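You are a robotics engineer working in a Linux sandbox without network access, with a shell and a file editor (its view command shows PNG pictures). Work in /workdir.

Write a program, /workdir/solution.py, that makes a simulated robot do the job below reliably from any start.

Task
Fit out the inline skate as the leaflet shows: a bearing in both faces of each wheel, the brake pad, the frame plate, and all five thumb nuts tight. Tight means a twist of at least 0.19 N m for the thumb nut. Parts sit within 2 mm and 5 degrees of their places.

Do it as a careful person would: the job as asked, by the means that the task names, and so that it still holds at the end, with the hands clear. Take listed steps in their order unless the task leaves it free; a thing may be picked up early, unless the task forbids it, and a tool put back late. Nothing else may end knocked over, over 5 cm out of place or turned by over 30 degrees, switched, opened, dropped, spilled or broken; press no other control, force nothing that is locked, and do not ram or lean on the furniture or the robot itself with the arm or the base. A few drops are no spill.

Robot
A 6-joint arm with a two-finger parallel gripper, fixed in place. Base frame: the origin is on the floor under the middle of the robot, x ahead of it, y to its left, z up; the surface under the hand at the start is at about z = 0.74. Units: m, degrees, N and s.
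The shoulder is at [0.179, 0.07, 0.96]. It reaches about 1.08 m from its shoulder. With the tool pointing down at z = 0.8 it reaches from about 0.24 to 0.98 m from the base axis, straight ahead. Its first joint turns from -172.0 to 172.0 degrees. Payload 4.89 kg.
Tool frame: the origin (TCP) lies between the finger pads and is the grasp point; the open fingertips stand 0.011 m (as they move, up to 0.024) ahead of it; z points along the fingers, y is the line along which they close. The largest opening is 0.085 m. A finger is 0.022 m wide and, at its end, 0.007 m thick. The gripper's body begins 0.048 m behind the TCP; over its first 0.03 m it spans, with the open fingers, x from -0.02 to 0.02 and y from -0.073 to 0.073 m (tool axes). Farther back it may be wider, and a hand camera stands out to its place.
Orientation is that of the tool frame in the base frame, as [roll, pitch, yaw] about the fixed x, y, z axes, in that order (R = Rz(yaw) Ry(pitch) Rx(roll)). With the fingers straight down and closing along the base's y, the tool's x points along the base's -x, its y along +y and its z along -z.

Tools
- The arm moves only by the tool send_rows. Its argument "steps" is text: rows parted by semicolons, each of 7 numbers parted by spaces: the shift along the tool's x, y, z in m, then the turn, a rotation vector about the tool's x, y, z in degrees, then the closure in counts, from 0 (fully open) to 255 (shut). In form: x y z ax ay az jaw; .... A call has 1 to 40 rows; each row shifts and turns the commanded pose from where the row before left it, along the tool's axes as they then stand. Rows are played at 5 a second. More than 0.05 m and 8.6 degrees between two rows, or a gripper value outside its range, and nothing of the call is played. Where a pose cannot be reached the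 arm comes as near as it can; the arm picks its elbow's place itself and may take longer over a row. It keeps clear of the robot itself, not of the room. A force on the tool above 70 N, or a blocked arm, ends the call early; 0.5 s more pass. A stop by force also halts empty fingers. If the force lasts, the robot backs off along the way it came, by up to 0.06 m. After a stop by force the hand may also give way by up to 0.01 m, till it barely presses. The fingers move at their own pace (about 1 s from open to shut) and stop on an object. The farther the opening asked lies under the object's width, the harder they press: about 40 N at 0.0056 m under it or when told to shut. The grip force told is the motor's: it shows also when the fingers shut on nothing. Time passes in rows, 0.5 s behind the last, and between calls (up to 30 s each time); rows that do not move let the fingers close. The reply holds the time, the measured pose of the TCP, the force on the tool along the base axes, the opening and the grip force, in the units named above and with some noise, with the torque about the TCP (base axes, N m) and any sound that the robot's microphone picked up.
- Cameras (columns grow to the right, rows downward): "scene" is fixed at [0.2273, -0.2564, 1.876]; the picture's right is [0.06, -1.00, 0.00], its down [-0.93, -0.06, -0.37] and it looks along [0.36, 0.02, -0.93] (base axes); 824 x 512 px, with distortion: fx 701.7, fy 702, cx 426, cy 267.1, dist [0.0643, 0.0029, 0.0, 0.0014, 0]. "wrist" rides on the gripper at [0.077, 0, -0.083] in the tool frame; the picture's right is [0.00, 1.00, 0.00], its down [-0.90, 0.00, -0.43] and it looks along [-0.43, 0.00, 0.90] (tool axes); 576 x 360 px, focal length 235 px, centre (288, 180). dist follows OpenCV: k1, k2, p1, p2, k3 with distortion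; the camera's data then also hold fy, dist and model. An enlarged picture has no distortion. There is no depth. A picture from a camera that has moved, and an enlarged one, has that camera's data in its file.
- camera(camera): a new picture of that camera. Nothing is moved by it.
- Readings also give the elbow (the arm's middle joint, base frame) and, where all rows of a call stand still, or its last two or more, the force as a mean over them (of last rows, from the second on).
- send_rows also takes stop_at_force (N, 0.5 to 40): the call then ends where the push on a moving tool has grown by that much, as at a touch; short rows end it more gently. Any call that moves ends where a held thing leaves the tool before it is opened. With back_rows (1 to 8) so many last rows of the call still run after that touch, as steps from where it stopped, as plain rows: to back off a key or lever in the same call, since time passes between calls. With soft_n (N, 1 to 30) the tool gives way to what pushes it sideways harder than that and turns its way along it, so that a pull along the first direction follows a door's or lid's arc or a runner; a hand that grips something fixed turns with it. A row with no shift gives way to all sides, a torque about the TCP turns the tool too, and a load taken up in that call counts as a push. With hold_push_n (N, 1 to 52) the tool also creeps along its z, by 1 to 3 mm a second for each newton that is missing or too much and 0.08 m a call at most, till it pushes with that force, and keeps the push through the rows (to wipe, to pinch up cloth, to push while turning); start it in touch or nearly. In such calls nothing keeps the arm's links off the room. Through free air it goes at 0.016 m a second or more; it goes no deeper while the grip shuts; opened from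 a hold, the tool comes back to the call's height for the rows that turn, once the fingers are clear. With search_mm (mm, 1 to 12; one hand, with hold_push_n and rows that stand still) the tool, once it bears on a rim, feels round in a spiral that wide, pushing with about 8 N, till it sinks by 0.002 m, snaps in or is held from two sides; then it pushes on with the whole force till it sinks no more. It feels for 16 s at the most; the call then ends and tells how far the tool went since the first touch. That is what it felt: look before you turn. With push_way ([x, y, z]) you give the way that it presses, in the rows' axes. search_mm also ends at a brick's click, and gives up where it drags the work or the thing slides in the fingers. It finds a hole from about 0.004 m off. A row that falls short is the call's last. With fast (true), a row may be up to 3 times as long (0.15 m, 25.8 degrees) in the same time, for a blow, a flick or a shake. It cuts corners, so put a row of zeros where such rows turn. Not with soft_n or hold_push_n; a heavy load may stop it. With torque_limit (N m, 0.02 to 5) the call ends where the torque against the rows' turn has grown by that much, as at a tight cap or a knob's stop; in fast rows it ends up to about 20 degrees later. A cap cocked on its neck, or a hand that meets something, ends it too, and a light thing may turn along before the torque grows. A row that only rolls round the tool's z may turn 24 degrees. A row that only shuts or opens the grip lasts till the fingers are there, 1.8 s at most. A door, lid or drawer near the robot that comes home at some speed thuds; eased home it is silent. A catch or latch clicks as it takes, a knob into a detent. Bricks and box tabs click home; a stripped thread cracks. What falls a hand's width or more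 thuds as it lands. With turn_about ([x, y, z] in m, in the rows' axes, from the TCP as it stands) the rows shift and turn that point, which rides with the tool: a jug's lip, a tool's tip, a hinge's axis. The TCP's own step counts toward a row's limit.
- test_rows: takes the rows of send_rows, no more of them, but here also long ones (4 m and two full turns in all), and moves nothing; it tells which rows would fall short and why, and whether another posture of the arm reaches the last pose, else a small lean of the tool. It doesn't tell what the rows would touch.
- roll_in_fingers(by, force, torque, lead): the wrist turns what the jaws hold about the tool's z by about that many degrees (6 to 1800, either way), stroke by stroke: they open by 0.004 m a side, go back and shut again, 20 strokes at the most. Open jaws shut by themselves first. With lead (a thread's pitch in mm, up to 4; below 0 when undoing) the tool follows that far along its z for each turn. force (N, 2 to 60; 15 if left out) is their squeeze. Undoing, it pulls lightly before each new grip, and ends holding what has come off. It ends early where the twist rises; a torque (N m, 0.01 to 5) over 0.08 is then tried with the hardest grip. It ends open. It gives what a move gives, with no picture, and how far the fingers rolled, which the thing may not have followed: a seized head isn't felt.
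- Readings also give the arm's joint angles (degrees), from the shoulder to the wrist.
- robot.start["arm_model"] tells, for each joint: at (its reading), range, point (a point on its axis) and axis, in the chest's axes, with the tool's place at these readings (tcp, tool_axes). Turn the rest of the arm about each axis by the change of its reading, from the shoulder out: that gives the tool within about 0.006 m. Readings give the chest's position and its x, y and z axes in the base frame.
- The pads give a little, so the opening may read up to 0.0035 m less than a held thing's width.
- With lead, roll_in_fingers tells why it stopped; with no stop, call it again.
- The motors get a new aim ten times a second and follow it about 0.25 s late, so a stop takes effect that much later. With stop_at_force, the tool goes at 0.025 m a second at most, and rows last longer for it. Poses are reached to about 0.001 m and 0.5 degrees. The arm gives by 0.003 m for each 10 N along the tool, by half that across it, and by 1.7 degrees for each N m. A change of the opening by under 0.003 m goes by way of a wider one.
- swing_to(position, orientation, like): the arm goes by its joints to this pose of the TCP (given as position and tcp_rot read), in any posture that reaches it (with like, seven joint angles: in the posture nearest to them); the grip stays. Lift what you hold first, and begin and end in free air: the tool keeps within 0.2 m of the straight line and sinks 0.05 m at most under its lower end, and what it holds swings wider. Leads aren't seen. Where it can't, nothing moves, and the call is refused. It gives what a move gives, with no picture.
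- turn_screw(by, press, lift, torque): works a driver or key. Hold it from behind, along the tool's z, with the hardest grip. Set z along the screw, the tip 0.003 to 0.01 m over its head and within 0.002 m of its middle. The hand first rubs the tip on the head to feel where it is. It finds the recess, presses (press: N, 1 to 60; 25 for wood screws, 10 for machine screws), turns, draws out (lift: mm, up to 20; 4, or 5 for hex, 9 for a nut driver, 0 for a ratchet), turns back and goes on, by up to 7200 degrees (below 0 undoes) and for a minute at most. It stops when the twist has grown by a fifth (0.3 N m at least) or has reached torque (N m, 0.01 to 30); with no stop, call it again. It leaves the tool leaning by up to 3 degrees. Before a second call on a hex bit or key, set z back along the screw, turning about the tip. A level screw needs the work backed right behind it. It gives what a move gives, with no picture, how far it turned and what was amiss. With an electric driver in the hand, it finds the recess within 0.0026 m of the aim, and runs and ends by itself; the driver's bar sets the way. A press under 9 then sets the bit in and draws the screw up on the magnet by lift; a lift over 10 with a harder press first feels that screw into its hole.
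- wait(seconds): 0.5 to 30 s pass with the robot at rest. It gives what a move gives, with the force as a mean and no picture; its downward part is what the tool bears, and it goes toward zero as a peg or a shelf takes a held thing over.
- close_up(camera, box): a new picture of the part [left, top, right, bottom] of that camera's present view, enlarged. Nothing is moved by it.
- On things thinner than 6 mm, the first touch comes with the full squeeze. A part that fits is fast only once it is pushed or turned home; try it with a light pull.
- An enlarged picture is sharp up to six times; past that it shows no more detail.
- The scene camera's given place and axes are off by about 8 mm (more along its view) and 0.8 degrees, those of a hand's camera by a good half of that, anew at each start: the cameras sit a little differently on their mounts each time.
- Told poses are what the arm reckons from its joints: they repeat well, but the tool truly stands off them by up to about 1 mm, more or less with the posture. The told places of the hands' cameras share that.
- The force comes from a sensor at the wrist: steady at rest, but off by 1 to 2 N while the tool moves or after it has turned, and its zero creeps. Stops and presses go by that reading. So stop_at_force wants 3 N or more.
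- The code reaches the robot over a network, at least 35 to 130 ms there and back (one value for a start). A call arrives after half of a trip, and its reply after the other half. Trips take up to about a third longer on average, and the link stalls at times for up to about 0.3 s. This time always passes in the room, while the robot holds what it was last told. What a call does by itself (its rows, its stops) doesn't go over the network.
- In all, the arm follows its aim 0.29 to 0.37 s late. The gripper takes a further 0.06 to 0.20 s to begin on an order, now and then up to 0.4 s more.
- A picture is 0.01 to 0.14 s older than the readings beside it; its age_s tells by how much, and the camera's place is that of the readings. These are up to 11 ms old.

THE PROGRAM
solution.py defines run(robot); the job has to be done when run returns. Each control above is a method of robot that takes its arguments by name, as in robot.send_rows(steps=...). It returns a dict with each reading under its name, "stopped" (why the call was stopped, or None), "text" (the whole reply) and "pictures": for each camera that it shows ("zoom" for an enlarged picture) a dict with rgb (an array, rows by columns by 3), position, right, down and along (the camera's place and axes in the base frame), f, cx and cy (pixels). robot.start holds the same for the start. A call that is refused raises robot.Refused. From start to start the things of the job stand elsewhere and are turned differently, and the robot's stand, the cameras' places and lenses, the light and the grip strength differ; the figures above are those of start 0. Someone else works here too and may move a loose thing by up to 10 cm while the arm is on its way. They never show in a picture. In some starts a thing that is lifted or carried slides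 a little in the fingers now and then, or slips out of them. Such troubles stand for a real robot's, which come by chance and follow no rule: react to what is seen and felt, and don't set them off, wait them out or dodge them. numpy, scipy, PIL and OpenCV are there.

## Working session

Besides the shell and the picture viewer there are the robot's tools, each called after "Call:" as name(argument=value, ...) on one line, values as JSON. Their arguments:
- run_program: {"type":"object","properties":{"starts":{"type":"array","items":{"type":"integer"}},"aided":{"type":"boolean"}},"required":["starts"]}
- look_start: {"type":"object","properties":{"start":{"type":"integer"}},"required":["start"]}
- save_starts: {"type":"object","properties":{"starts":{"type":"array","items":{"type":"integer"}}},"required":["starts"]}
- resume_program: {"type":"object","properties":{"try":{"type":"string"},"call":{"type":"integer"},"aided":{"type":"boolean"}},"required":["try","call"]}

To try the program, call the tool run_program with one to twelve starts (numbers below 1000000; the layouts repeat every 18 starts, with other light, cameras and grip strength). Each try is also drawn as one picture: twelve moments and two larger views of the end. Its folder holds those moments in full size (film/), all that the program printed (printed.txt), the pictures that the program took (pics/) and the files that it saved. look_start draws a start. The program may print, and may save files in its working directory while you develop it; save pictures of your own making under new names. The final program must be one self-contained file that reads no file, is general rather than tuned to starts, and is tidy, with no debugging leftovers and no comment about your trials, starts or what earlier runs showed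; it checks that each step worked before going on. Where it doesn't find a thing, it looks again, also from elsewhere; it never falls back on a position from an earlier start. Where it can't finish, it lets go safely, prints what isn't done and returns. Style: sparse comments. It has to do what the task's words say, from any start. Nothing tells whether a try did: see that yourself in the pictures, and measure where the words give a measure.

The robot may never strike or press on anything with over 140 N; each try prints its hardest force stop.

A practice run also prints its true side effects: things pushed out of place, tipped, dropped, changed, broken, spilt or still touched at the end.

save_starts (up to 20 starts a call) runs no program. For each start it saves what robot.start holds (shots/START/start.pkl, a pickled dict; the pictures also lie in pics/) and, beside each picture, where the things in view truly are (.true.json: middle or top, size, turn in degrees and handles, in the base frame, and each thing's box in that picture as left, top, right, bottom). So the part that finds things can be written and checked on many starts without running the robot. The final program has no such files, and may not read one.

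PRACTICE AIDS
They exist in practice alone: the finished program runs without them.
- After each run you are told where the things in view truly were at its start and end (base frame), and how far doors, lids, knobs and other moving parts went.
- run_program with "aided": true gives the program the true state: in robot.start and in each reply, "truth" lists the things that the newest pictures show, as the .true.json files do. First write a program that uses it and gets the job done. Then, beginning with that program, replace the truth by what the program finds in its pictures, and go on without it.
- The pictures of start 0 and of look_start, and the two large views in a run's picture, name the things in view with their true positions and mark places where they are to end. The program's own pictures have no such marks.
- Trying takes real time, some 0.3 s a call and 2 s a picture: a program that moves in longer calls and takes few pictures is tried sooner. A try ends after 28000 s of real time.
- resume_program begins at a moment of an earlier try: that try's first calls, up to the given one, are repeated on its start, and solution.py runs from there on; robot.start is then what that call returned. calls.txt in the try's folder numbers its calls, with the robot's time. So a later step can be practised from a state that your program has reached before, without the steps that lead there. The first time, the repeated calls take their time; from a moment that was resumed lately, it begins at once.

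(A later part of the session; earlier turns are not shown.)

View /workdir/view/a.png

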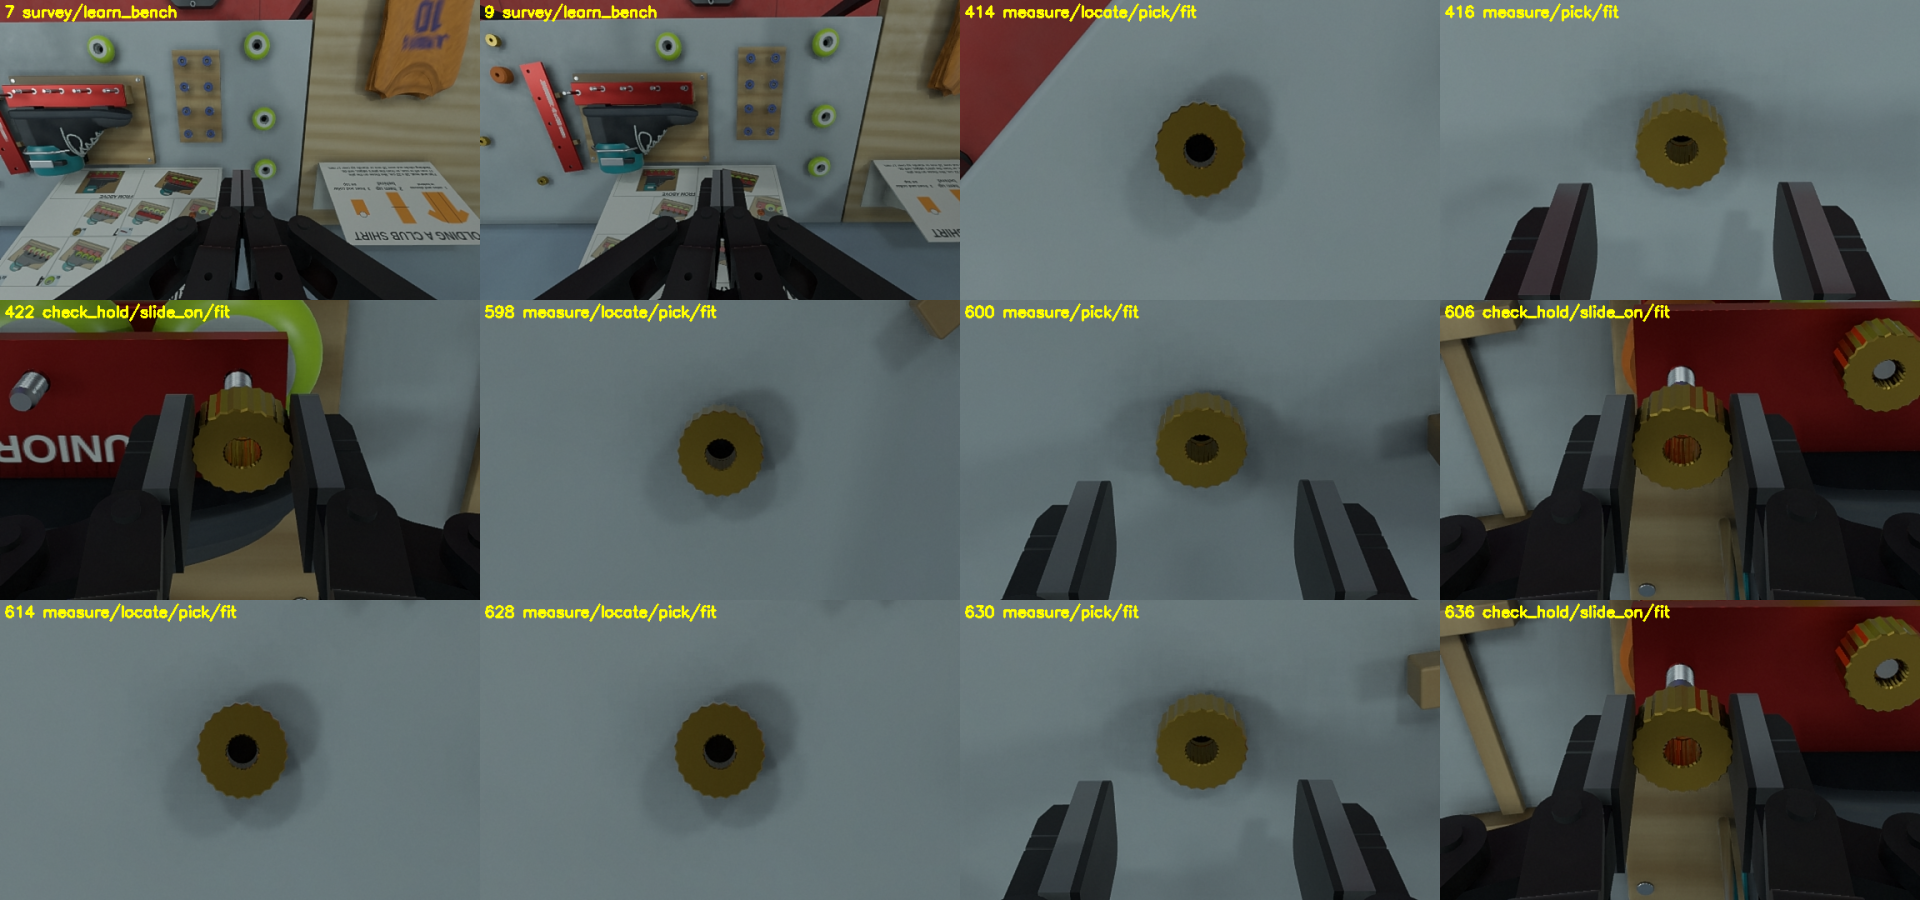

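```bash
cd /workdir && nproc && ls && wc -l src/*.py && cat src/a_head.py src/b_view.py
```

```text
2
S14.pkl
body.py
build.py
cal016.pkl
cal14.npy
ld.py
lg.sh
lib0.py
mont.py
pics
runs
sh.py
shots
solution.py
src
src_old
start0
t1.py
t10.py
t11.py
t12.py
t13.py
t14.py
t15.py
t2.py
t3.py
t4.py
t5.py
t6.py
t7.py
t8.py
t9.py
view
vis0.py
  175 src/a_head.py
  263 src/b_view.py
  176 src/c_arm.py
  122 src/d_room.py
  632 src/e_job.py
   41 src/exp1.py
   42 src/exp2.py
   28 src/exp_survey.py
   43 src/z_debug.py
 1522 total
"""Fits out the inline skate: bearings, wheels, brake pad, frame plate and thumb nuts."""
import copy
from dataclasses import dataclass

import cv2
import numpy as np
from scipy import ndimage
from scipy.optimize import least_squares
from scipy.spatial.transform import Rotation

MM = 0.001
UP = np.array([0.0, 0.0, 1.0])

# The robot
FIRST_AXIS = np.array([0.06, 0.0, 0.0])
SHOULDER_HEIGHT = 0.96
WRIST_SIDE, WRIST_LINK, TOOL_LENGTH = 0.129, 0.1, 0.242
EASY_STRETCH, FULL_STRETCH = 0.8, 0.814
MAX_OPENING = 0.0853
FINGER_HALF_WIDTH = 11 * MM
CAMERA_IN_TOOL = np.array([0.077, 0.0, -0.0825])
CAMERA_AXES = Rotation.from_euler("zy", [90, -25.5], degrees=True).as_matrix()

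# The skate's frame: x toward the heel, y toward the boot, z up from the table.
TABLE = 0.74
STUDS = np.array([[-121.5, 0, 0], [-59.5, 0, 0], [2.5, 0, 0], [64.5, 0, 0], [121.5, 8, 0]]) * MM
BOARD_TOP, PEG_TOP, REST_TOP = np.array([12, 17, 12]) * MM
FRAME_TOP, COLLAR_TOP, WHEEL_TOP, PLATE_TOP, STUD_TIP = np.array([46, 47, 69, 75, 87.5]) * MM
LEVELS = (0, BOARD_TOP, PEG_TOP, FRAME_TOP, WHEEL_TOP, PLATE_TOP)
PLATE_LENGTH, PLATE_WIDTH, PLATE_THICKNESS, PLATE_MIDDLE = np.array([272, 50, 6, 11]) * MM
LEAFLET_FOOT, LEAFLET_SLOPE, LEAFLET_WIDTH, LEAFLET_HEIGHT = 0.197, 0.5, 0.42, 0.275
TABLE_CORNERS = np.array([[-0.555, -0.147], [0.545, 0.385]])
FIXTURES = np.array([
    [(-167, -35, 0), (155, 192, 12)],           # board
    [(-136, -14, 0), (136, 37, 46)],            # frame
    [(-126, -4, 0), (126, 12, 88)],             # studs
    [(-160, 37, 0), (125, 200, 105)],           # boot
    [(-2000, 385, 0), (2000, 900, 900)],        # partition
    [(-2000, 100, 0), (-590, 900, 250)],        # the neighbours' benches
    [(580, 100, 0), (2000, 900, 250)]]) * MM
FITTED_PARTS = np.array([(-151, -29, 46), (141, 37, 76)]) * MM

FRONT_LANE = -0.075
CARRY_HEIGHT = 0.15
PLATE_ROLL = 25
NUT_TORQUE, NUT_LEAD = 0.28, 1.25

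RED = (346, 14)
COLLAR_EDGES = ((5.72 * MM, (1, -1.5, 0)),)
HOLE_EDGES = ((4.15 * MM, (1, -1, 0)),)


@dataclass(frozen=True)
class Kind:
    """A round part. `edges` are circles on its top face, each with the colour mix that rises outward."""
    name: str
    width: float
    height: float
    hues: tuple
    saturation: float
    colour_radius: float
    edges: tuple
    squeeze: float      # openings asked to grip it, to let it go and to press on it
    release: float
    astride: float
    tips: float         # fingertips above its underside
    offset: float = 0   # its middle along the tool's x
    yaw: float = 0      # turn of the tool at the stud, to clear sole and neighbours


BEARING = Kind("bearing", 22 * MM, 7 * MM, (205, 245), 0.42, 9 * MM,
               ((6.0 * MM, (-1, 0, 1)), (9.1 * MM, (1, 0, -1))),
               squeeze=19 * MM, release=30 * MM, astride=12 * MM, tips=-3 * MM)
WHEEL = Kind("wheel", 58 * MM, 22 * MM, (62, 105), 0.45, 29 * MM,
             ((19 * MM, (0, 1, -1)),),
             squeeze=0, release=62 * MM, astride=24 * MM, tips=6 * MM, offset=-3 * MM, yaw=40)
PAD = Kind("brake pad", 37 * MM, 22 * MM, (12, 35), 0.6, 18.5 * MM,
           ((4.15 * MM, (1, 0, 0)),),
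           squeeze=32 * MM, release=43 * MM, astride=14 * MM, tips=6 * MM, yaw=45)
NUT = Kind("thumb nut", 24.5 * MM, 14 * MM, (36, 66), 0.42, 12.3 * MM,
           ((4.4 * MM, (0.5, 0.5, -0.5)), (12.2 * MM, (0, -1, 1))),
           squeeze=21 * MM, release=33 * MM, astride=0, tips=2.5 * MM)
KINDS = (BEARING, WHEEL, PAD, NUT)


@dataclass(frozen=True)
class Seat:
    name: str
    kind: Kind
    stud: int
    top: float      # height of the part's top when it is home
    floor: float    # height of what lies under the fingertips there


UNDER_PLATE = ([Seat(f"lower bearing {i + 1}", BEARING, i, COLLAR_TOP + BEARING.height, FRAME_TOP) for i in range(4)]
               + [Seat(f"wheel {i + 1}", WHEEL, i, WHEEL_TOP, FRAME_TOP) for i in range(4)]
               + [Seat(f"upper bearing {i + 1}", BEARING, i, WHEEL_TOP, WHEEL_TOP) for i in range(4)]
               + [Seat("brake pad", PAD, 4, WHEEL_TOP, FRAME_TOP)])
OVER_PLATE = [Seat(f"thumb nut {i + 1}", NUT, i, PLATE_TOP + NUT.height + MM, PLATE_TOP) for i in range(5)]


class Trouble(Exception):
    """A step that could not be completed."""


class Slipped(Trouble):
    """The part has left the fingers."""


def turn(axes, degrees):
    return Rotation.from_euler(axes, degrees, degrees=True).as_matrix()


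def heading(degrees):
    angle = np.radians(degrees)
    return np.stack([np.cos(angle), np.sin(angle), np.zeros_like(angle)], -1)


def angle_of(vector):
    return float(np.degrees(np.arctan2(vector[1], vector[0])))


def wrap(degrees):
    return (degrees + 180) % 360 - 180


def at_height(point, z):
    return np.array([point[0], point[1], z])


def flat_distance(a, b):
    return np.linalg.norm((np.asarray(a) - b)[..., :2], axis=-1)


def down(yaw, lean=0.0):
    """Tool pointing down, the camera looking toward `yaw`; `lean` tips the fingers that way."""
    return turn("z", 180 + yaw) @ turn("x", 180) @ turn("y", -lean)


@dataclass
class Frame:
    origin: np.ndarray
    axes: np.ndarray

    @property
    def yaw(self):
        return angle_of(self.axes[:, 0])

    def to_base(self, local):
        return self.origin + np.asarray(local) @ self.axes.T

    def to_local(self, points):
        return (np.asarray(points) - self.origin) @ self.axes

    def shifted(self, shift):
        return Frame(self.origin + shift, self.axes)

    def inverse(self):
        return Frame(-self.origin @ self.axes, self.axes.T)

    def __matmul__(self, inner):
        return Frame(self.to_base(inner.origin), self.axes @ inner.axes)

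    def degrees_from(self, other):
        return float(np.degrees(Rotation.from_matrix(self.axes.T @ other.axes).magnitude()))


def fit_level_frame(local, points, z):
    """The level frame that lays `local` on `points` in plan, and the largest misfit."""
    a, b = (np.asarray(p)[:, :2] @ [1, 1j] for p in (local, points))
    spin = np.sum((b - b.mean()) * np.conj(a - a.mean()))
    spin /= abs(spin)
    shift = b.mean() - spin * a.mean()
    frame = Frame(np.array([shift.real, shift.imag, z]), turn("z", np.degrees(np.angle(spin))))
    return frame, float(abs(spin * a + shift - b).max())
def mounted(mount):
    return Frame(mount[:3], Rotation.from_rotvec(mount[3:]).as_matrix())


class View:
    """A wrist picture with its camera. `mount` corrects the told place and axes."""

    def __init__(self, picture, mount):
        self.rgb = np.asarray(picture["rgb"], np.float32)
        u, _, v = np.linalg.svd(np.stack([picture[k] for k in ("right", "down", "along")], 1))
        self.told = Frame(np.array(picture["position"], float), u @ v)
        self.f = picture["f"]
        self.middle = np.array([picture["cx"], picture["cy"]])
        self.set_mount(mount)

    def set_camera(self, camera):
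        self.origin, self.axes = camera.origin, camera.axes

    def set_mount(self, mount):
        self.set_camera(self.told @ mounted(mount))

    def within(self, frame):
        """The same picture, with places counted in `frame`."""
        view = copy.copy(self)
        view.set_camera(frame.inverse() @ Frame(self.origin, self.axes))
        return view

    def project(self, points):
        d = (np.asarray(points) - self.origin) @ self.axes
        return self.middle + self.f * d[..., :2] / np.maximum(d[..., 2:], 1e-6)

    def on_plane(self, pixels, z):
        xy = (np.asarray(pixels, float) - self.middle) / self.f
        ray = np.concatenate([xy, np.ones_like(xy[..., :1])], -1) @ self.axes.T
        return self.origin + ray * (z - self.origin[2]) / ray[..., 2:]

    def in_line(self, point, z):
        """The place at height z that is seen in line with `point`."""
        return self.origin + (point - self.origin) * (z - self.origin[2]) / (point[2] - self.origin[2])

    def sample(self, points):
        """Colours at a 2-D array of points, NaN outside the picture."""
        pixels = np.clip(self.project(points), -1e4, 1e4).astype(np.float32)
        return cv2.remap(self.rgb, pixels, None, cv2.INTER_LINEAR,
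                         borderMode=cv2.BORDER_CONSTANT, borderValue=(np.nan,) * 4)


def grid(centre, half, step):
    ticks = np.arange(-round(half / step), round(half / step) + 1) * step
    return centre + ticks[:, None, None] * heading(0) + ticks[None, :, None] * heading(90)


def coloured(rgb, hues, saturation):
    hue, sat, value = np.moveaxis(cv2.cvtColor(np.nan_to_num(rgb) / 255, cv2.COLOR_RGB2HSV), -1, 0)
    return ((hue - hues[0]) % 360 <= (hues[1] - hues[0]) % 360) & (sat > saturation) & (value > 0.08)


def warm(rgb):
    """Wood, brass, paint and tyres are warm in colour; the bare table is not."""
    return rgb[..., 0] > 1.12 * rgb[..., 2] + 2


def blobs(mask, points):
    labels, _ = ndimage.label(mask)
    return [points[box][labels[box] == i + 1] for i, box in enumerate(ndimage.find_objects(labels))]


def spots(view, kind, centre, half, step):
    """Places round `centre` where the picture shows a patch of the kind's colour and size."""
    points = grid(centre, half, step)
    rgb = view.sample(points)
    mask = coloured(rgb, kind.hues, kind.saturation)
    if kind is NUT:
        mask = coloured(rgb, kind.hues, 0.6) | (coloured(rgb, (42, 70), 0.2) & (rgb[..., 0] > 170))
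    mask = ndimage.binary_fill_holes(ndimage.binary_closing(mask, iterations=2))
    found = []
    for blob in blobs(ndimage.binary_opening(mask, iterations=2), points):
        radius = np.sqrt(len(blob) / np.pi) * step
        extent = np.linalg.norm(blob - blob.mean(0), axis=1).max()
        if 0.65 < radius / kind.colour_radius < 1.65 and extent < 1.6 * radius:
            found.append(blob.mean(0))
    return found


def red_bars(view, z, half=0.6):
    """Red rectangles of the plate's size at height z, as level frames at their middles."""
    points = grid(view.on_plane(view.middle, z), half, 2 * MM)
    red = ndimage.binary_fill_holes(ndimage.binary_closing(coloured(view.sample(points), RED, 0.45), iterations=2))
    bars = []
    for blob in blobs(ndimage.binary_opening(red, iterations=3), points):
        middle, (length, width), yaw = cv2.minAreaRect(blob[:, :2].astype(np.float32))
        if length < width:
            length, width, yaw = width, length, yaw + 90
        if 0.25 < length < 0.3 and 0.04 < width < 0.065 and len(blob) * (2 * MM) ** 2 > 0.8 * length * width:
            bars.append(Frame(at_height(middle, z), turn("z", yaw)))
    return bars


def both_ways(bar):
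    """The two frames on the row of holes or studs that a red bar may have."""
    return [Frame(bar.origin - PLATE_MIDDLE * axes[:, 1], axes) for axes in (bar.axes, bar.axes @ turn("z", 180))]


def skate_in(view):
    """The skate's frame: a red bar with the black boot along one side."""
    beside = np.stack(np.meshgrid(np.linspace(-0.08, 0.08, 9), np.linspace(0.05, 0.08, 5), [0.0]), -1)[:, :, 0]
    for bar in red_bars(view, TABLE + FRAME_TOP):
        frames = both_ways(bar)
        shades = [np.median(view.sample(frame.to_base(beside))) for frame in frames]
        if np.isfinite(shades).all() and min(shades) < 0.55 * max(shades):
            frame = frames[int(np.argmin(shades))]
            return Frame(at_height(frame.origin, TABLE), frame.axes)
    return None


def edge_offsets(view, channel, points, outward, window):
    """Where `channel` rises most steeply along `outward` from each point, and how steeply."""
    ticks = np.linspace(-window, window, 41)
    values = view.sample(points[:, None] + outward[:, None] * ticks[None, :, None]) @ channel
    slope = np.gradient(ndimage.gaussian_filter1d(values, 2, axis=1, mode="nearest"), axis=1)
    slope = np.nan_to_num(slope) * np.isfinite(slope).all(1, keepdims=True)
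    peak = slope.max(1)
    near = abs(ticks - ticks[slope.argmax(1)][:, None]) < 0.5 * window
    weight = np.clip(slope - 0.5 * peak[:, None], 0, None) * near
    return (weight @ ticks) / (weight.sum(1) + 1e-9), peak


def robust_solve(design, values, used):
    weights = used * 1.0
    for _ in range(8):
        solution = np.linalg.lstsq(design * weights[:, None], values * weights, rcond=None)[0]
        misfit = values - design @ solution
        spread = 1.5 * np.median(abs(misfit[used])) + 1e-6
        weights = used / (1 + (misfit / (2.5 * spread)) ** 2)
    return solution, spread


@dataclass
class Circle:
    centre: np.ndarray
    scale: float    # seen size over true size
    squash: float   # how much longer it looks along the line of sight than across
    spread: float


def fit_circle(view, centre, edges, oval=False, window=1.5 * MM):
    """Refines concentric level circles."""
    centre = np.array(centre, float)
    true_radii = np.array([radius for radius, _ in edges])
    radii, squash = true_radii.copy(), 0.0
    angles = np.arange(0, 360, 5.0)
    outward = heading(angles)
    lengthwise = np.cos(np.radians(angles - angle_of(centre - view.origin))) ** 2 * oval
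    for _ in range(4):
        design, values, used = [], [], []
        for i, (_, channel) in enumerate(edges):
            rim = centre + (radii[i] * (1 + squash * lengthwise))[:, None] * outward
            offset, peak = edge_offsets(view, np.array(channel), rim, outward, window)
            own = np.tile(np.eye(len(edges))[i], (len(angles), 1))
            design.append(np.c_[outward[:, :2], radii[i] * lengthwise, own])
            values.append(offset)
            used.append(peak > max(0.25 * np.median(peak), 0.3))
        used = np.concatenate(used)
        if used.mean() < 0.65:
            return None
        solution, spread = robust_solve(np.vstack(design), np.concatenate(values), used)
        centre[:2] += solution[:2]
        squash += solution[2]
        radii += solution[3:]
    if spread > 0.3 * MM or abs(radii / true_radii - 1).max() > 0.2:
        return None
    return Circle(centre, radii.sum() / true_radii.sum(), squash, spread)


def match_circle(view, centre, edges, reach, step=0.4 * MM):
    """The place within `reach` of `centre` that looks most like these circles, and how much."""
    size = max(radius for radius, _ in edges) + 2 * MM
    distance = np.linalg.norm(grid(np.zeros(3), size, step), axis=-1)
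    points = grid(centre, size + reach, step)
    rgb = view.sample(points)
    if not np.isfinite(rgb).any():
        return centre, -np.inf
    rgb = np.where(np.isfinite(rgb), rgb, np.nanmean(rgb, (0, 1)))
    score = 0
    for radius, channel in edges:
        kernel = (distance - radius) * np.exp(-((distance - radius) / (0.9 * MM)) ** 2)
        kernel = np.where(kernel > 0, kernel / kernel[kernel > 0].sum(), kernel / -kernel[kernel < 0].sum())
        score += cv2.matchTemplate((rgb @ channel).astype(np.float32), kernel.astype(np.float32), cv2.TM_CCORR)
    best = np.array(np.unravel_index(score.argmax(), score.shape)) + len(distance) // 2
    return points[tuple(best)], float(score.max())


def find_circle(view, guesses, edges, reach, oval=False):
    """The level circles that show best within `reach` of one of the guesses."""
    matches = [match_circle(view, guess, edges, reach) for guess in guesses]
    return fit_circle(view, max(matches, key=lambda match: match[1])[0], edges, oval)


def by_size(view, circle):
    """Where the circle is if its seen size tells its distance."""
    return view.origin + (circle.centre - view.origin) / circle.scale


def plates_in(view, z):
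    """Frames of the top faces of red bars that show the plate's end holes."""
    def holes(frame):
        return min(match_circle(view.within(frame), hole, HOLE_EDGES, 5 * MM)[1] for hole in STUDS[[0, 4]])

    return [frame for frame in (max(both_ways(bar), key=holes) for bar in red_bars(view, z)) if holes(frame) > 2]


def fit_plate(view, guess):
    """The frame of the plate's top face, from the holes seen near those of the frame `guess`."""
    plate = guess
    for shifts in ((-10, -5, 0, 5, 10), (0,)):
        local = view.within(plate)
        seen = [(hole, find_circle(local, [hole + [x * MM, 0, 0] for x in shifts], HOLE_EDGES, 4 * MM))
                for hole in STUDS[1:4]]
        if not all(circle for _, circle in seen):
            return None
        centres = np.array([circle.centre for _, circle in seen])

        def moved(x):
            return mounted(np.insert(x, 3, 0))

        def misfit(x):
            return (local.on_plane(local.project(moved(x).to_base(STUDS[1:4])), 0) - centres)[:, :2].ravel() / MM

        fit = least_squares(misfit, np.zeros(5), x_scale=1e-3)
        #D log("   plate fit", fit.x[:3] / MM, np.degrees(fit.x[3:]), fit.fun, [round(c.scale, 3) for _, c in seen])
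        if abs(fit.fun).max() > 0.6 or abs(fit.x[2]) > 0.02:
            return None
        plate = plate @ moved(fit.x)
    return plate


def fit_mount(views, z):
    """The camera's true mounting, from bearings at height z seen from several sides."""
    places, seen = [], []
    for i, view in enumerate(views):
        for spot in spots(view, BEARING, at_height(view.origin, z), 0.25, MM):
            circle = fit_circle(view, spot, BEARING.edges)
            if circle and abs(circle.scale - 1) < 0.1:
                near = [j for j, place in enumerate(places) if flat_distance(place, circle.centre) < 0.028]
                if not near:
                    places.append(circle.centre)
                seen.append((i, near[0] if near else len(places) - 1, *view.project(circle.centre)))
    if len(seen) < 20 or len({row[0] for row in seen}) < len(views) - 1:
        return None
    seen = np.array(seen)

    def misfit(x):
        points = np.zeros((len(seen), 2))
        for i, view in enumerate(views):
            view.set_mount(x[:6])
            points[seen[:, 0] == i] = view.on_plane(seen[seen[:, 0] == i, 2:], z)[:, :2]
        return (points - x[6:].reshape(-1, 2)[seen[:, 1].astype(int)]).ravel() / MM

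    x = np.r_[np.zeros(6), np.array(places)[:, :2].ravel()]
    for loss in ("soft_l1", "cauchy"):
        x = least_squares(misfit, x, loss=loss, f_scale=0.15, x_scale=1e-3).x
    #D log("mount", len(seen), len(places), x[:3] / MM, np.degrees(x[3:6]), np.percentile(abs(misfit(x)), [50, 90, 100]))
    return x[:6] if np.percentile(abs(misfit(x)), 85) < 0.4 else None
```

```bash
cd /workdir && cat src/c_arm.py src/d_room.py
```

```text
def azimuth(point):
    return angle_of(point - FIRST_AXIS)


def arm_plane(point):
    """The direction in which the arm points when the wrist is over `point`."""
    radius = max(flat_distance(point, FIRST_AXIS), WRIST_SIDE)
    return azimuth(point) - np.degrees(np.arcsin(WRIST_SIDE / radius))


def wrist_joints(pose):
    """The wrist's three joints, from the tool back, and the shoulder."""
    third = pose.to_base([0, 0, -TOOL_LENGTH])
    outward = heading(arm_plane(third))
    lean = np.arctan2(pose.axes[:, 2] @ outward, -pose.axes[2, 2])
    second = third - WRIST_LINK * (np.cos(lean) * outward + np.sin(lean) * UP)
    return third, second, second - WRIST_SIDE * np.cross(UP, outward), at_height(FIRST_AXIS, SHOULDER_HEIGHT)


def stretch(pose):
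    """Length that upper arm and forearm must span."""
    _, _, first, shoulder = wrist_joints(pose)
    return float(np.linalg.norm(first - shoulder))


def wrist_roll(pose):
    """Angle of the last joint from the middle of its range."""
    third, second, _, _ = wrist_joints(pose)
    return angle_of((second - third) @ pose.axes)


def within_reach(pose):
    """The pose, drawn toward the robot as far as is needed to reach it."""
    while stretch(pose) > EASY_STRETCH + 5 * MM and flat_distance(pose.origin, FIRST_AXIS) > 0.3:
        pose = pose.shifted(-3 * MM * heading(azimuth(pose.origin)))
    return pose


def fingertip_length(opening):
    return float(np.interp(opening / MM, [25, 37, 50, 59, 72, 85], [23.2, 22.0, 20.0, 18.4, 15.0, 10.3])) * MM


def finger_balls(pose, opening):
    """The fingers as rows of x, y, z, radius."""
    half, tip = opening / MM / 2, fingertip_length(opening) / MM
    balls = np.array([ball for side in (-1, 1) for ball in (
        (-7, side * (half + 4), tip - 4, 4), (0, side * (half + 4), tip - 4, 4), (7, side * (half + 4), tip - 4, 4),
        (0, side * (half + 4), tip - 22, 11), (0, side * (half + 12), tip - 52, 18))]) * MM
    return np.c_[pose.to_base(balls[:, :3]), balls[:, 3]]


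def body_balls(pose):
    """Gripper body, camera and wrist as rows of x, y, z, radius."""
    balls = np.array([(0, -53, -60, 20), (0, 53, -60, 20), (0, 0, -100, 38), (0, 0, -140, 40), (0, 0, -190, 42),
                      (0, 0, -255, 50), (82, 0, -96, 20), (-38, 0, -100, 26)]) * MM
    _, second, first, shoulder = wrist_joints(pose)
    joints = [second, (first + second) / 2, first, 0.88 * first + 0.12 * shoulder]
    return np.r_[np.c_[pose.to_base(balls[:, :3]), balls[:, 3]], np.c_[joints, [0.055] * 4]]


def poses_between(start, end, step):
    """Even steps from one pose to another, turning the way that the last joint can go."""
    yaw0, yaw1 = (arm_plane(p.origin) + wrap(p.yaw + 180 - arm_plane(p.origin)) for p in (start, end))
    if start.degrees_from(end) < 10:
        yaw1 = yaw0 + wrap(yaw1 - yaw0)
    tilt = turn("z", -yaw0) @ start.axes
    swing = Rotation.from_matrix(tilt.T @ turn("z", -yaw1) @ end.axes).as_rotvec()
    shift, degrees = end.origin - start.origin, abs(yaw1 - yaw0) + np.degrees(np.linalg.norm(swing))
    count = int(max(1, np.ceil(np.linalg.norm(shift) / step), np.ceil(degrees / 8.4)))
    return [Frame(start.origin + t * shift,
                  turn("z", yaw0 + t * (yaw1 - yaw0)) @ tilt @ Rotation.from_rotvec(t * swing).as_matrix())
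            for t in np.arange(1, count + 1) / count]


def viewpoint(target, yaw, height, slant=0.0, lean=0.0):
    """Tool pose whose camera sees `target` from `height` above it, `slant` degrees off the vertical."""
    axes = down(yaw, lean)
    camera = target + height * (UP - np.tan(np.radians(slant)) * heading(yaw))
    return Frame(camera - axes @ CAMERA_IN_TOOL, axes)


class Arm:
    """Moves the tool to poses in the base frame and takes wrist pictures."""

    def __init__(self, robot):
        self.robot = robot
        self.lens = View(robot.start["pictures"]["wrist"], np.zeros(6))
        self.mount = np.zeros(6)
        self.biases = [np.zeros(3)]
        self.jaw = 0
        self.adopt(robot.start)

    def read(self, reply):
        self.reply = reply
        self.pose = Frame(np.array(reply["position"]) - np.mean(self.biases, 0), turn("xyz", reply["tcp_rot"]))
        self.opening = reply["opening"]

    def adopt(self, reply):
        """Takes the measured pose as the one that the next rows start from."""
        self.read(reply)
        self.aim = self.pose

    def misses(self, pose):
        return float(np.linalg.norm(self.pose.origin - pose.origin)) + self.pose.degrees_from(pose) * MM

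    def row(self, shift=(0, 0, 0), spin=(0, 0, 0)):
        return " ".join(f"{v:.6f}" for v in (*shift, *spin)) + f" {self.jaw}"

    def rows_to(self, goal, step):
        rows = []
        for pose in poses_between(self.aim, goal, step):
            change = self.aim.inverse() @ pose
            rows.append(self.row(change.origin, Rotation.from_matrix(change.axes).as_rotvec(degrees=True)))
            self.aim = pose
        return rows

    def play(self, rows, **limits):
        """Plays rows; False if they were cut short."""
        for first in range(0, len(rows), 40):
            self.read(self.robot.send_rows(steps="; ".join(rows[first:first + 40]), **limits))
            #D trace(self, rows, limits)
            if self.reply["stopped"]:
                self.adopt(self.reply)
                return False
        return True

    def move(self, *poses, step=0.045):
        """Free move through the poses; what the tool lacks at the end is made up in the next move."""
        done = self.play([row for pose in poses for row in self.rows_to(pose, step)] + [self.row()] * 3)
        self.adopt(self.reply)
        return done

    def settle_at(self, pose):
        for _ in range(4):
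            self.move(pose, step=0.01)
            if flat_distance(self.pose.origin, pose.origin) < 0.35 * MM and self.pose.degrees_from(pose) < 0.25:
                break

    def feel(self, pose, force=6, step=4 * MM):
        """Guarded move; True if it met something."""
        return not self.play(self.rows_to(pose, step), stop_at_force=force)

    def back_off(self, distance):
        self.move(within_reach(self.aim.shifted(-distance * self.aim.axes[:, 2])), step=0.015)

    def set_opening(self, width):
        """Sets the opening for the rows to come."""
        self.jaw = int(np.clip(round(255 * (1 - width / MAX_OPENING)), 0, 255))

    def grip(self, width):
        self.set_opening(width)
        self.play([self.row()] * 3)

    def holds(self, width):
        asked = MAX_OPENING * (1 - self.jaw / 255)
        return max(width - 5 * MM, asked + MM) < self.opening < width + 2.5 * MM

    def roll(self, degrees):
        """Screws down what stands between the fingers; True once it resists with the nuts' torque."""
        self.adopt(self.robot.roll_in_fingers(by=degrees, force=15, torque=NUT_TORQUE, lead=NUT_LEAD))
        #D trace(self, [], "roll")
        self.set_opening(self.opening)
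        return "rose to the torque" in self.reply["text"]

    def look(self, target=None, zoom=1.0):
        """Wrist picture, enlarged round `target` if that is given."""
        if target is None:
            view = View(self.robot.camera(camera="wrist")["pictures"]["wrist"], self.mount)
        else:
            self.lens.set_camera(self.pose @ Frame(CAMERA_IN_TOOL, CAMERA_AXES) @ mounted(self.mount))
            whole = np.array(self.lens.rgb.shape[1::-1])
            corner = np.clip(self.lens.project(target) - whole / zoom / 2, 0, whole - whole / zoom)
            box = [int(round(v)) for v in (*corner, *(corner + whole / zoom))]
            view = View(self.robot.close_up(camera="wrist", box=box)["pictures"]["zoom"], self.mount)
        self.biases.append(self.reply["position"] + self.pose.axes @ CAMERA_IN_TOOL - view.told.origin)
        return view
class Room:
    """What stands fixed round the skate, and the poses and ways that keep clear of it."""

    def __init__(self, skate):
        self.skate = skate
        self.leaflet = (-0.42, 0.1)
        self.fitted = False
        self.bare = np.zeros((0, 3))

    @property
    def table(self):
        return self.skate.origin[2]

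    @property
    def facing(self):
        return self.skate.yaw + 90

    def measure_leaflet(self, view):
        """Finds the white leaflet's side edges against the blue partition."""
        x, z = np.meshgrid(np.arange(-0.5, 0.2, 2 * MM), np.linspace(0.17, 0.25, 9))
        rgb = view.sample(self.skate.to_base(np.stack([x, LEAFLET_FOOT + LEAFLET_SLOPE * z, z], -1)))
        warmth = np.nan_to_num(np.median(rgb[..., 0] / (rgb[..., 2] + 1), 0))
        white = warmth > np.mean(np.percentile(warmth, [15, 70]))
        left = x[0, np.convolve(white, np.ones(round(LEAFLET_WIDTH / (2 * MM))), "valid").argmax()]
        self.leaflet = (left - 4 * MM, left + LEAFLET_WIDTH + 4 * MM)
        #D log("leaflet", self.leaflet, white.sum() * 2, np.percentile(warmth, [15, 70]))

    def measure_bare_table(self, views):
        """Notes where within easy reach there is room to put something down."""
        step = 0.01
        points = grid(self.skate.origin, 0.6, step)
        rgb = np.array([view.sample(points) for view in views])
        shade = rgb.mean(-1)
        bare = (~warm(rgb) & (shade > 0.5 * np.nanmedian(shade))).sum(0) > 0.5 * np.isfinite(shade).sum(0)
        bare &= self.on_table(points) & (self.distance(points.reshape(-1, 3)).reshape(bare.shape) > 0.01)
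        roomy = ndimage.distance_transform_edt(bare) * step > 0.055
        self.bare = points[roomy & (flat_distance(points, FIRST_AXIS) < 0.87)]

    def on_table(self, points):
        local = self.skate.to_local(points)[..., :2]
        return ((local > TABLE_CORNERS[0]) & (local < TABLE_CORNERS[1])).all(-1)

    def may_be_loose(self, view, spot):
        """False for what is seen off the table, printed on the leaflet or sitting on a stud."""
        view, (x, y, z) = view.within(self.skate), self.skate.to_local(spot)
        sight = view.origin + np.linspace(0, 1, 200)[:, None] * ([x, y, z] - view.origin)
        behind = sight[sight[:, 1] > LEAFLET_FOOT + LEAFLET_SLOPE * sight[:, 2] - 0.01]
        printed = len(behind) and self.leaflet[0] - 0.01 < behind[0, 0] < self.leaflet[1] + 0.01
        over_frame = sight[(sight[:, 2] > FRAME_TOP) & (sight[:, 2] < STUD_TIP + 0.01)]
        on_stud = (flat_distance(over_frame[:, None], STUDS) < 0.012).any()
        return self.on_table(spot) and not printed and not on_stud

    def distance(self, points):
        leaflet = [[(self.leaflet[0], LEAFLET_FOOT + LEAFLET_SLOPE * z, z), (self.leaflet[1], 0.9, z + 0.011)]
                   for z in np.arange(0, LEAFLET_HEIGHT, 0.011)]
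        boxes = np.array([*FIXTURES, *leaflet] + [FITTED_PARTS] * self.fitted)
        local = self.skate.to_local(points)[:, None]
        outside = np.maximum(boxes[:, 0] - local, local - boxes[:, 1])
        return (np.linalg.norm(np.maximum(outside, 0), axis=-1) + np.minimum(outside.max(-1), 0)).min(1)

    def clearance(self, pose, opening, clutter=()):
        """Least gap round the hand; `clutter` marks in plan where things as tall as a wheel lie."""
        fingers, body = finger_balls(pose, opening), body_balls(pose)
        balls = np.r_[fingers, body]
        gaps = [self.distance(balls[:, :3]) - balls[:, 3], body[:, 2] - body[:, 3] - self.table - WHEEL.height]
        if len(clutter):
            above = np.maximum(fingers[:, 2] - self.table - WHEEL.height, 0)
            gaps.append(np.hypot(flat_distance(fingers[:, None, :3], clutter).min(1), above) - fingers[:, 3])
        return min(gap.min() for gap in gaps)

    def best(self, options, pose_of, cost_of, opening, clutter=(), enough=0.012):
        """The option whose pose is reached with ease and leaves most room; costs count as lost room."""
        def worth(option):
            pose = pose_of(*option)
            span = stretch(pose)
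            if span > FULL_STRETCH or abs(wrist_roll(pose)) > 165:
                return -np.inf
            room = min(self.clearance(pose, opening, clutter), enough)
            return room - cost_of(*option) - 1.5 * max(span - EASY_STRETCH, 0)

        option = max(options, key=worth)
        #D log("   best", np.array([o for o in option if np.ndim(o) == 0]), "worth %.1f clear %.1f stretch %.3f roll %.0f" % (worth(option) / MM, self.clearance(pose_of(*option), opening, clutter) / MM, stretch(pose_of(*option)), wrist_roll(pose_of(*option))))
        if worth(option) == -np.inf:
            raise Trouble("it is out of reach")
        return option

    def vantage(self, target, height, yaw):
        """A pose that looks at `target` as steeply as reach and room allow."""
        def pose_of(swing, slant, rise):
            return viewpoint(target, yaw + swing, height + rise, slant, max(slant - 12, 0))

        def cost_of(swing, slant, rise):
            return (0.2 * slant + 0.03 * abs(swing)) * MM + 0.08 * rise

        options = [(swing, slant, rise) for swing in range(-60, 61, 20) for slant in range(6, 55, 4)
                   for rise in (0, 0.05, 0.12)]
        return pose_of(*self.best(options, pose_of, cost_of, MAX_OPENING, enough=0.025))

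    def in_clear(self, pose):
        """The pose, raised and drawn to the front as far as is needed to keep clear."""
        while self.clearance(within_reach(pose), 0.06) < 0.02 and pose.origin[2] < self.table + 0.5:
            pose = pose.shifted(0.01 * (UP - self.skate.axes[:, 1]))
        return within_reach(pose)

    def raised(self, pose):
        return within_reach(pose.shifted(max(self.table + CARRY_HEIGHT - pose.origin[2], 0) * UP))

    def in_lane(self, pose):
        beyond = max(self.skate.to_local(pose.origin)[1] - FRONT_LANE, 0)
        return within_reach(pose.shifted(-beyond * self.skate.axes[:, 1]))

    def route(self, start, goal, carrying):
        """Poses that lead to `goal`. Loads go along the table's front, where a dropped part is easy to get."""
        def risk(route):
            poses = [pose for a, b in zip([start] + route, route) for pose in poses_between(a, b, 0.02)]
            return sum(max(0.02 - self.clearance(pose, 0.06), 0) ** 2 for pose in poses) + 1e-6 * len(route)

        first, last = self.raised(start), self.raised(goal)
        by_lane = [first, self.in_lane(first), self.in_lane(last), last, goal]
        if carrying:
            return by_lane
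        return min([goal], [first, last, goal], by_lane, key=risk)
```

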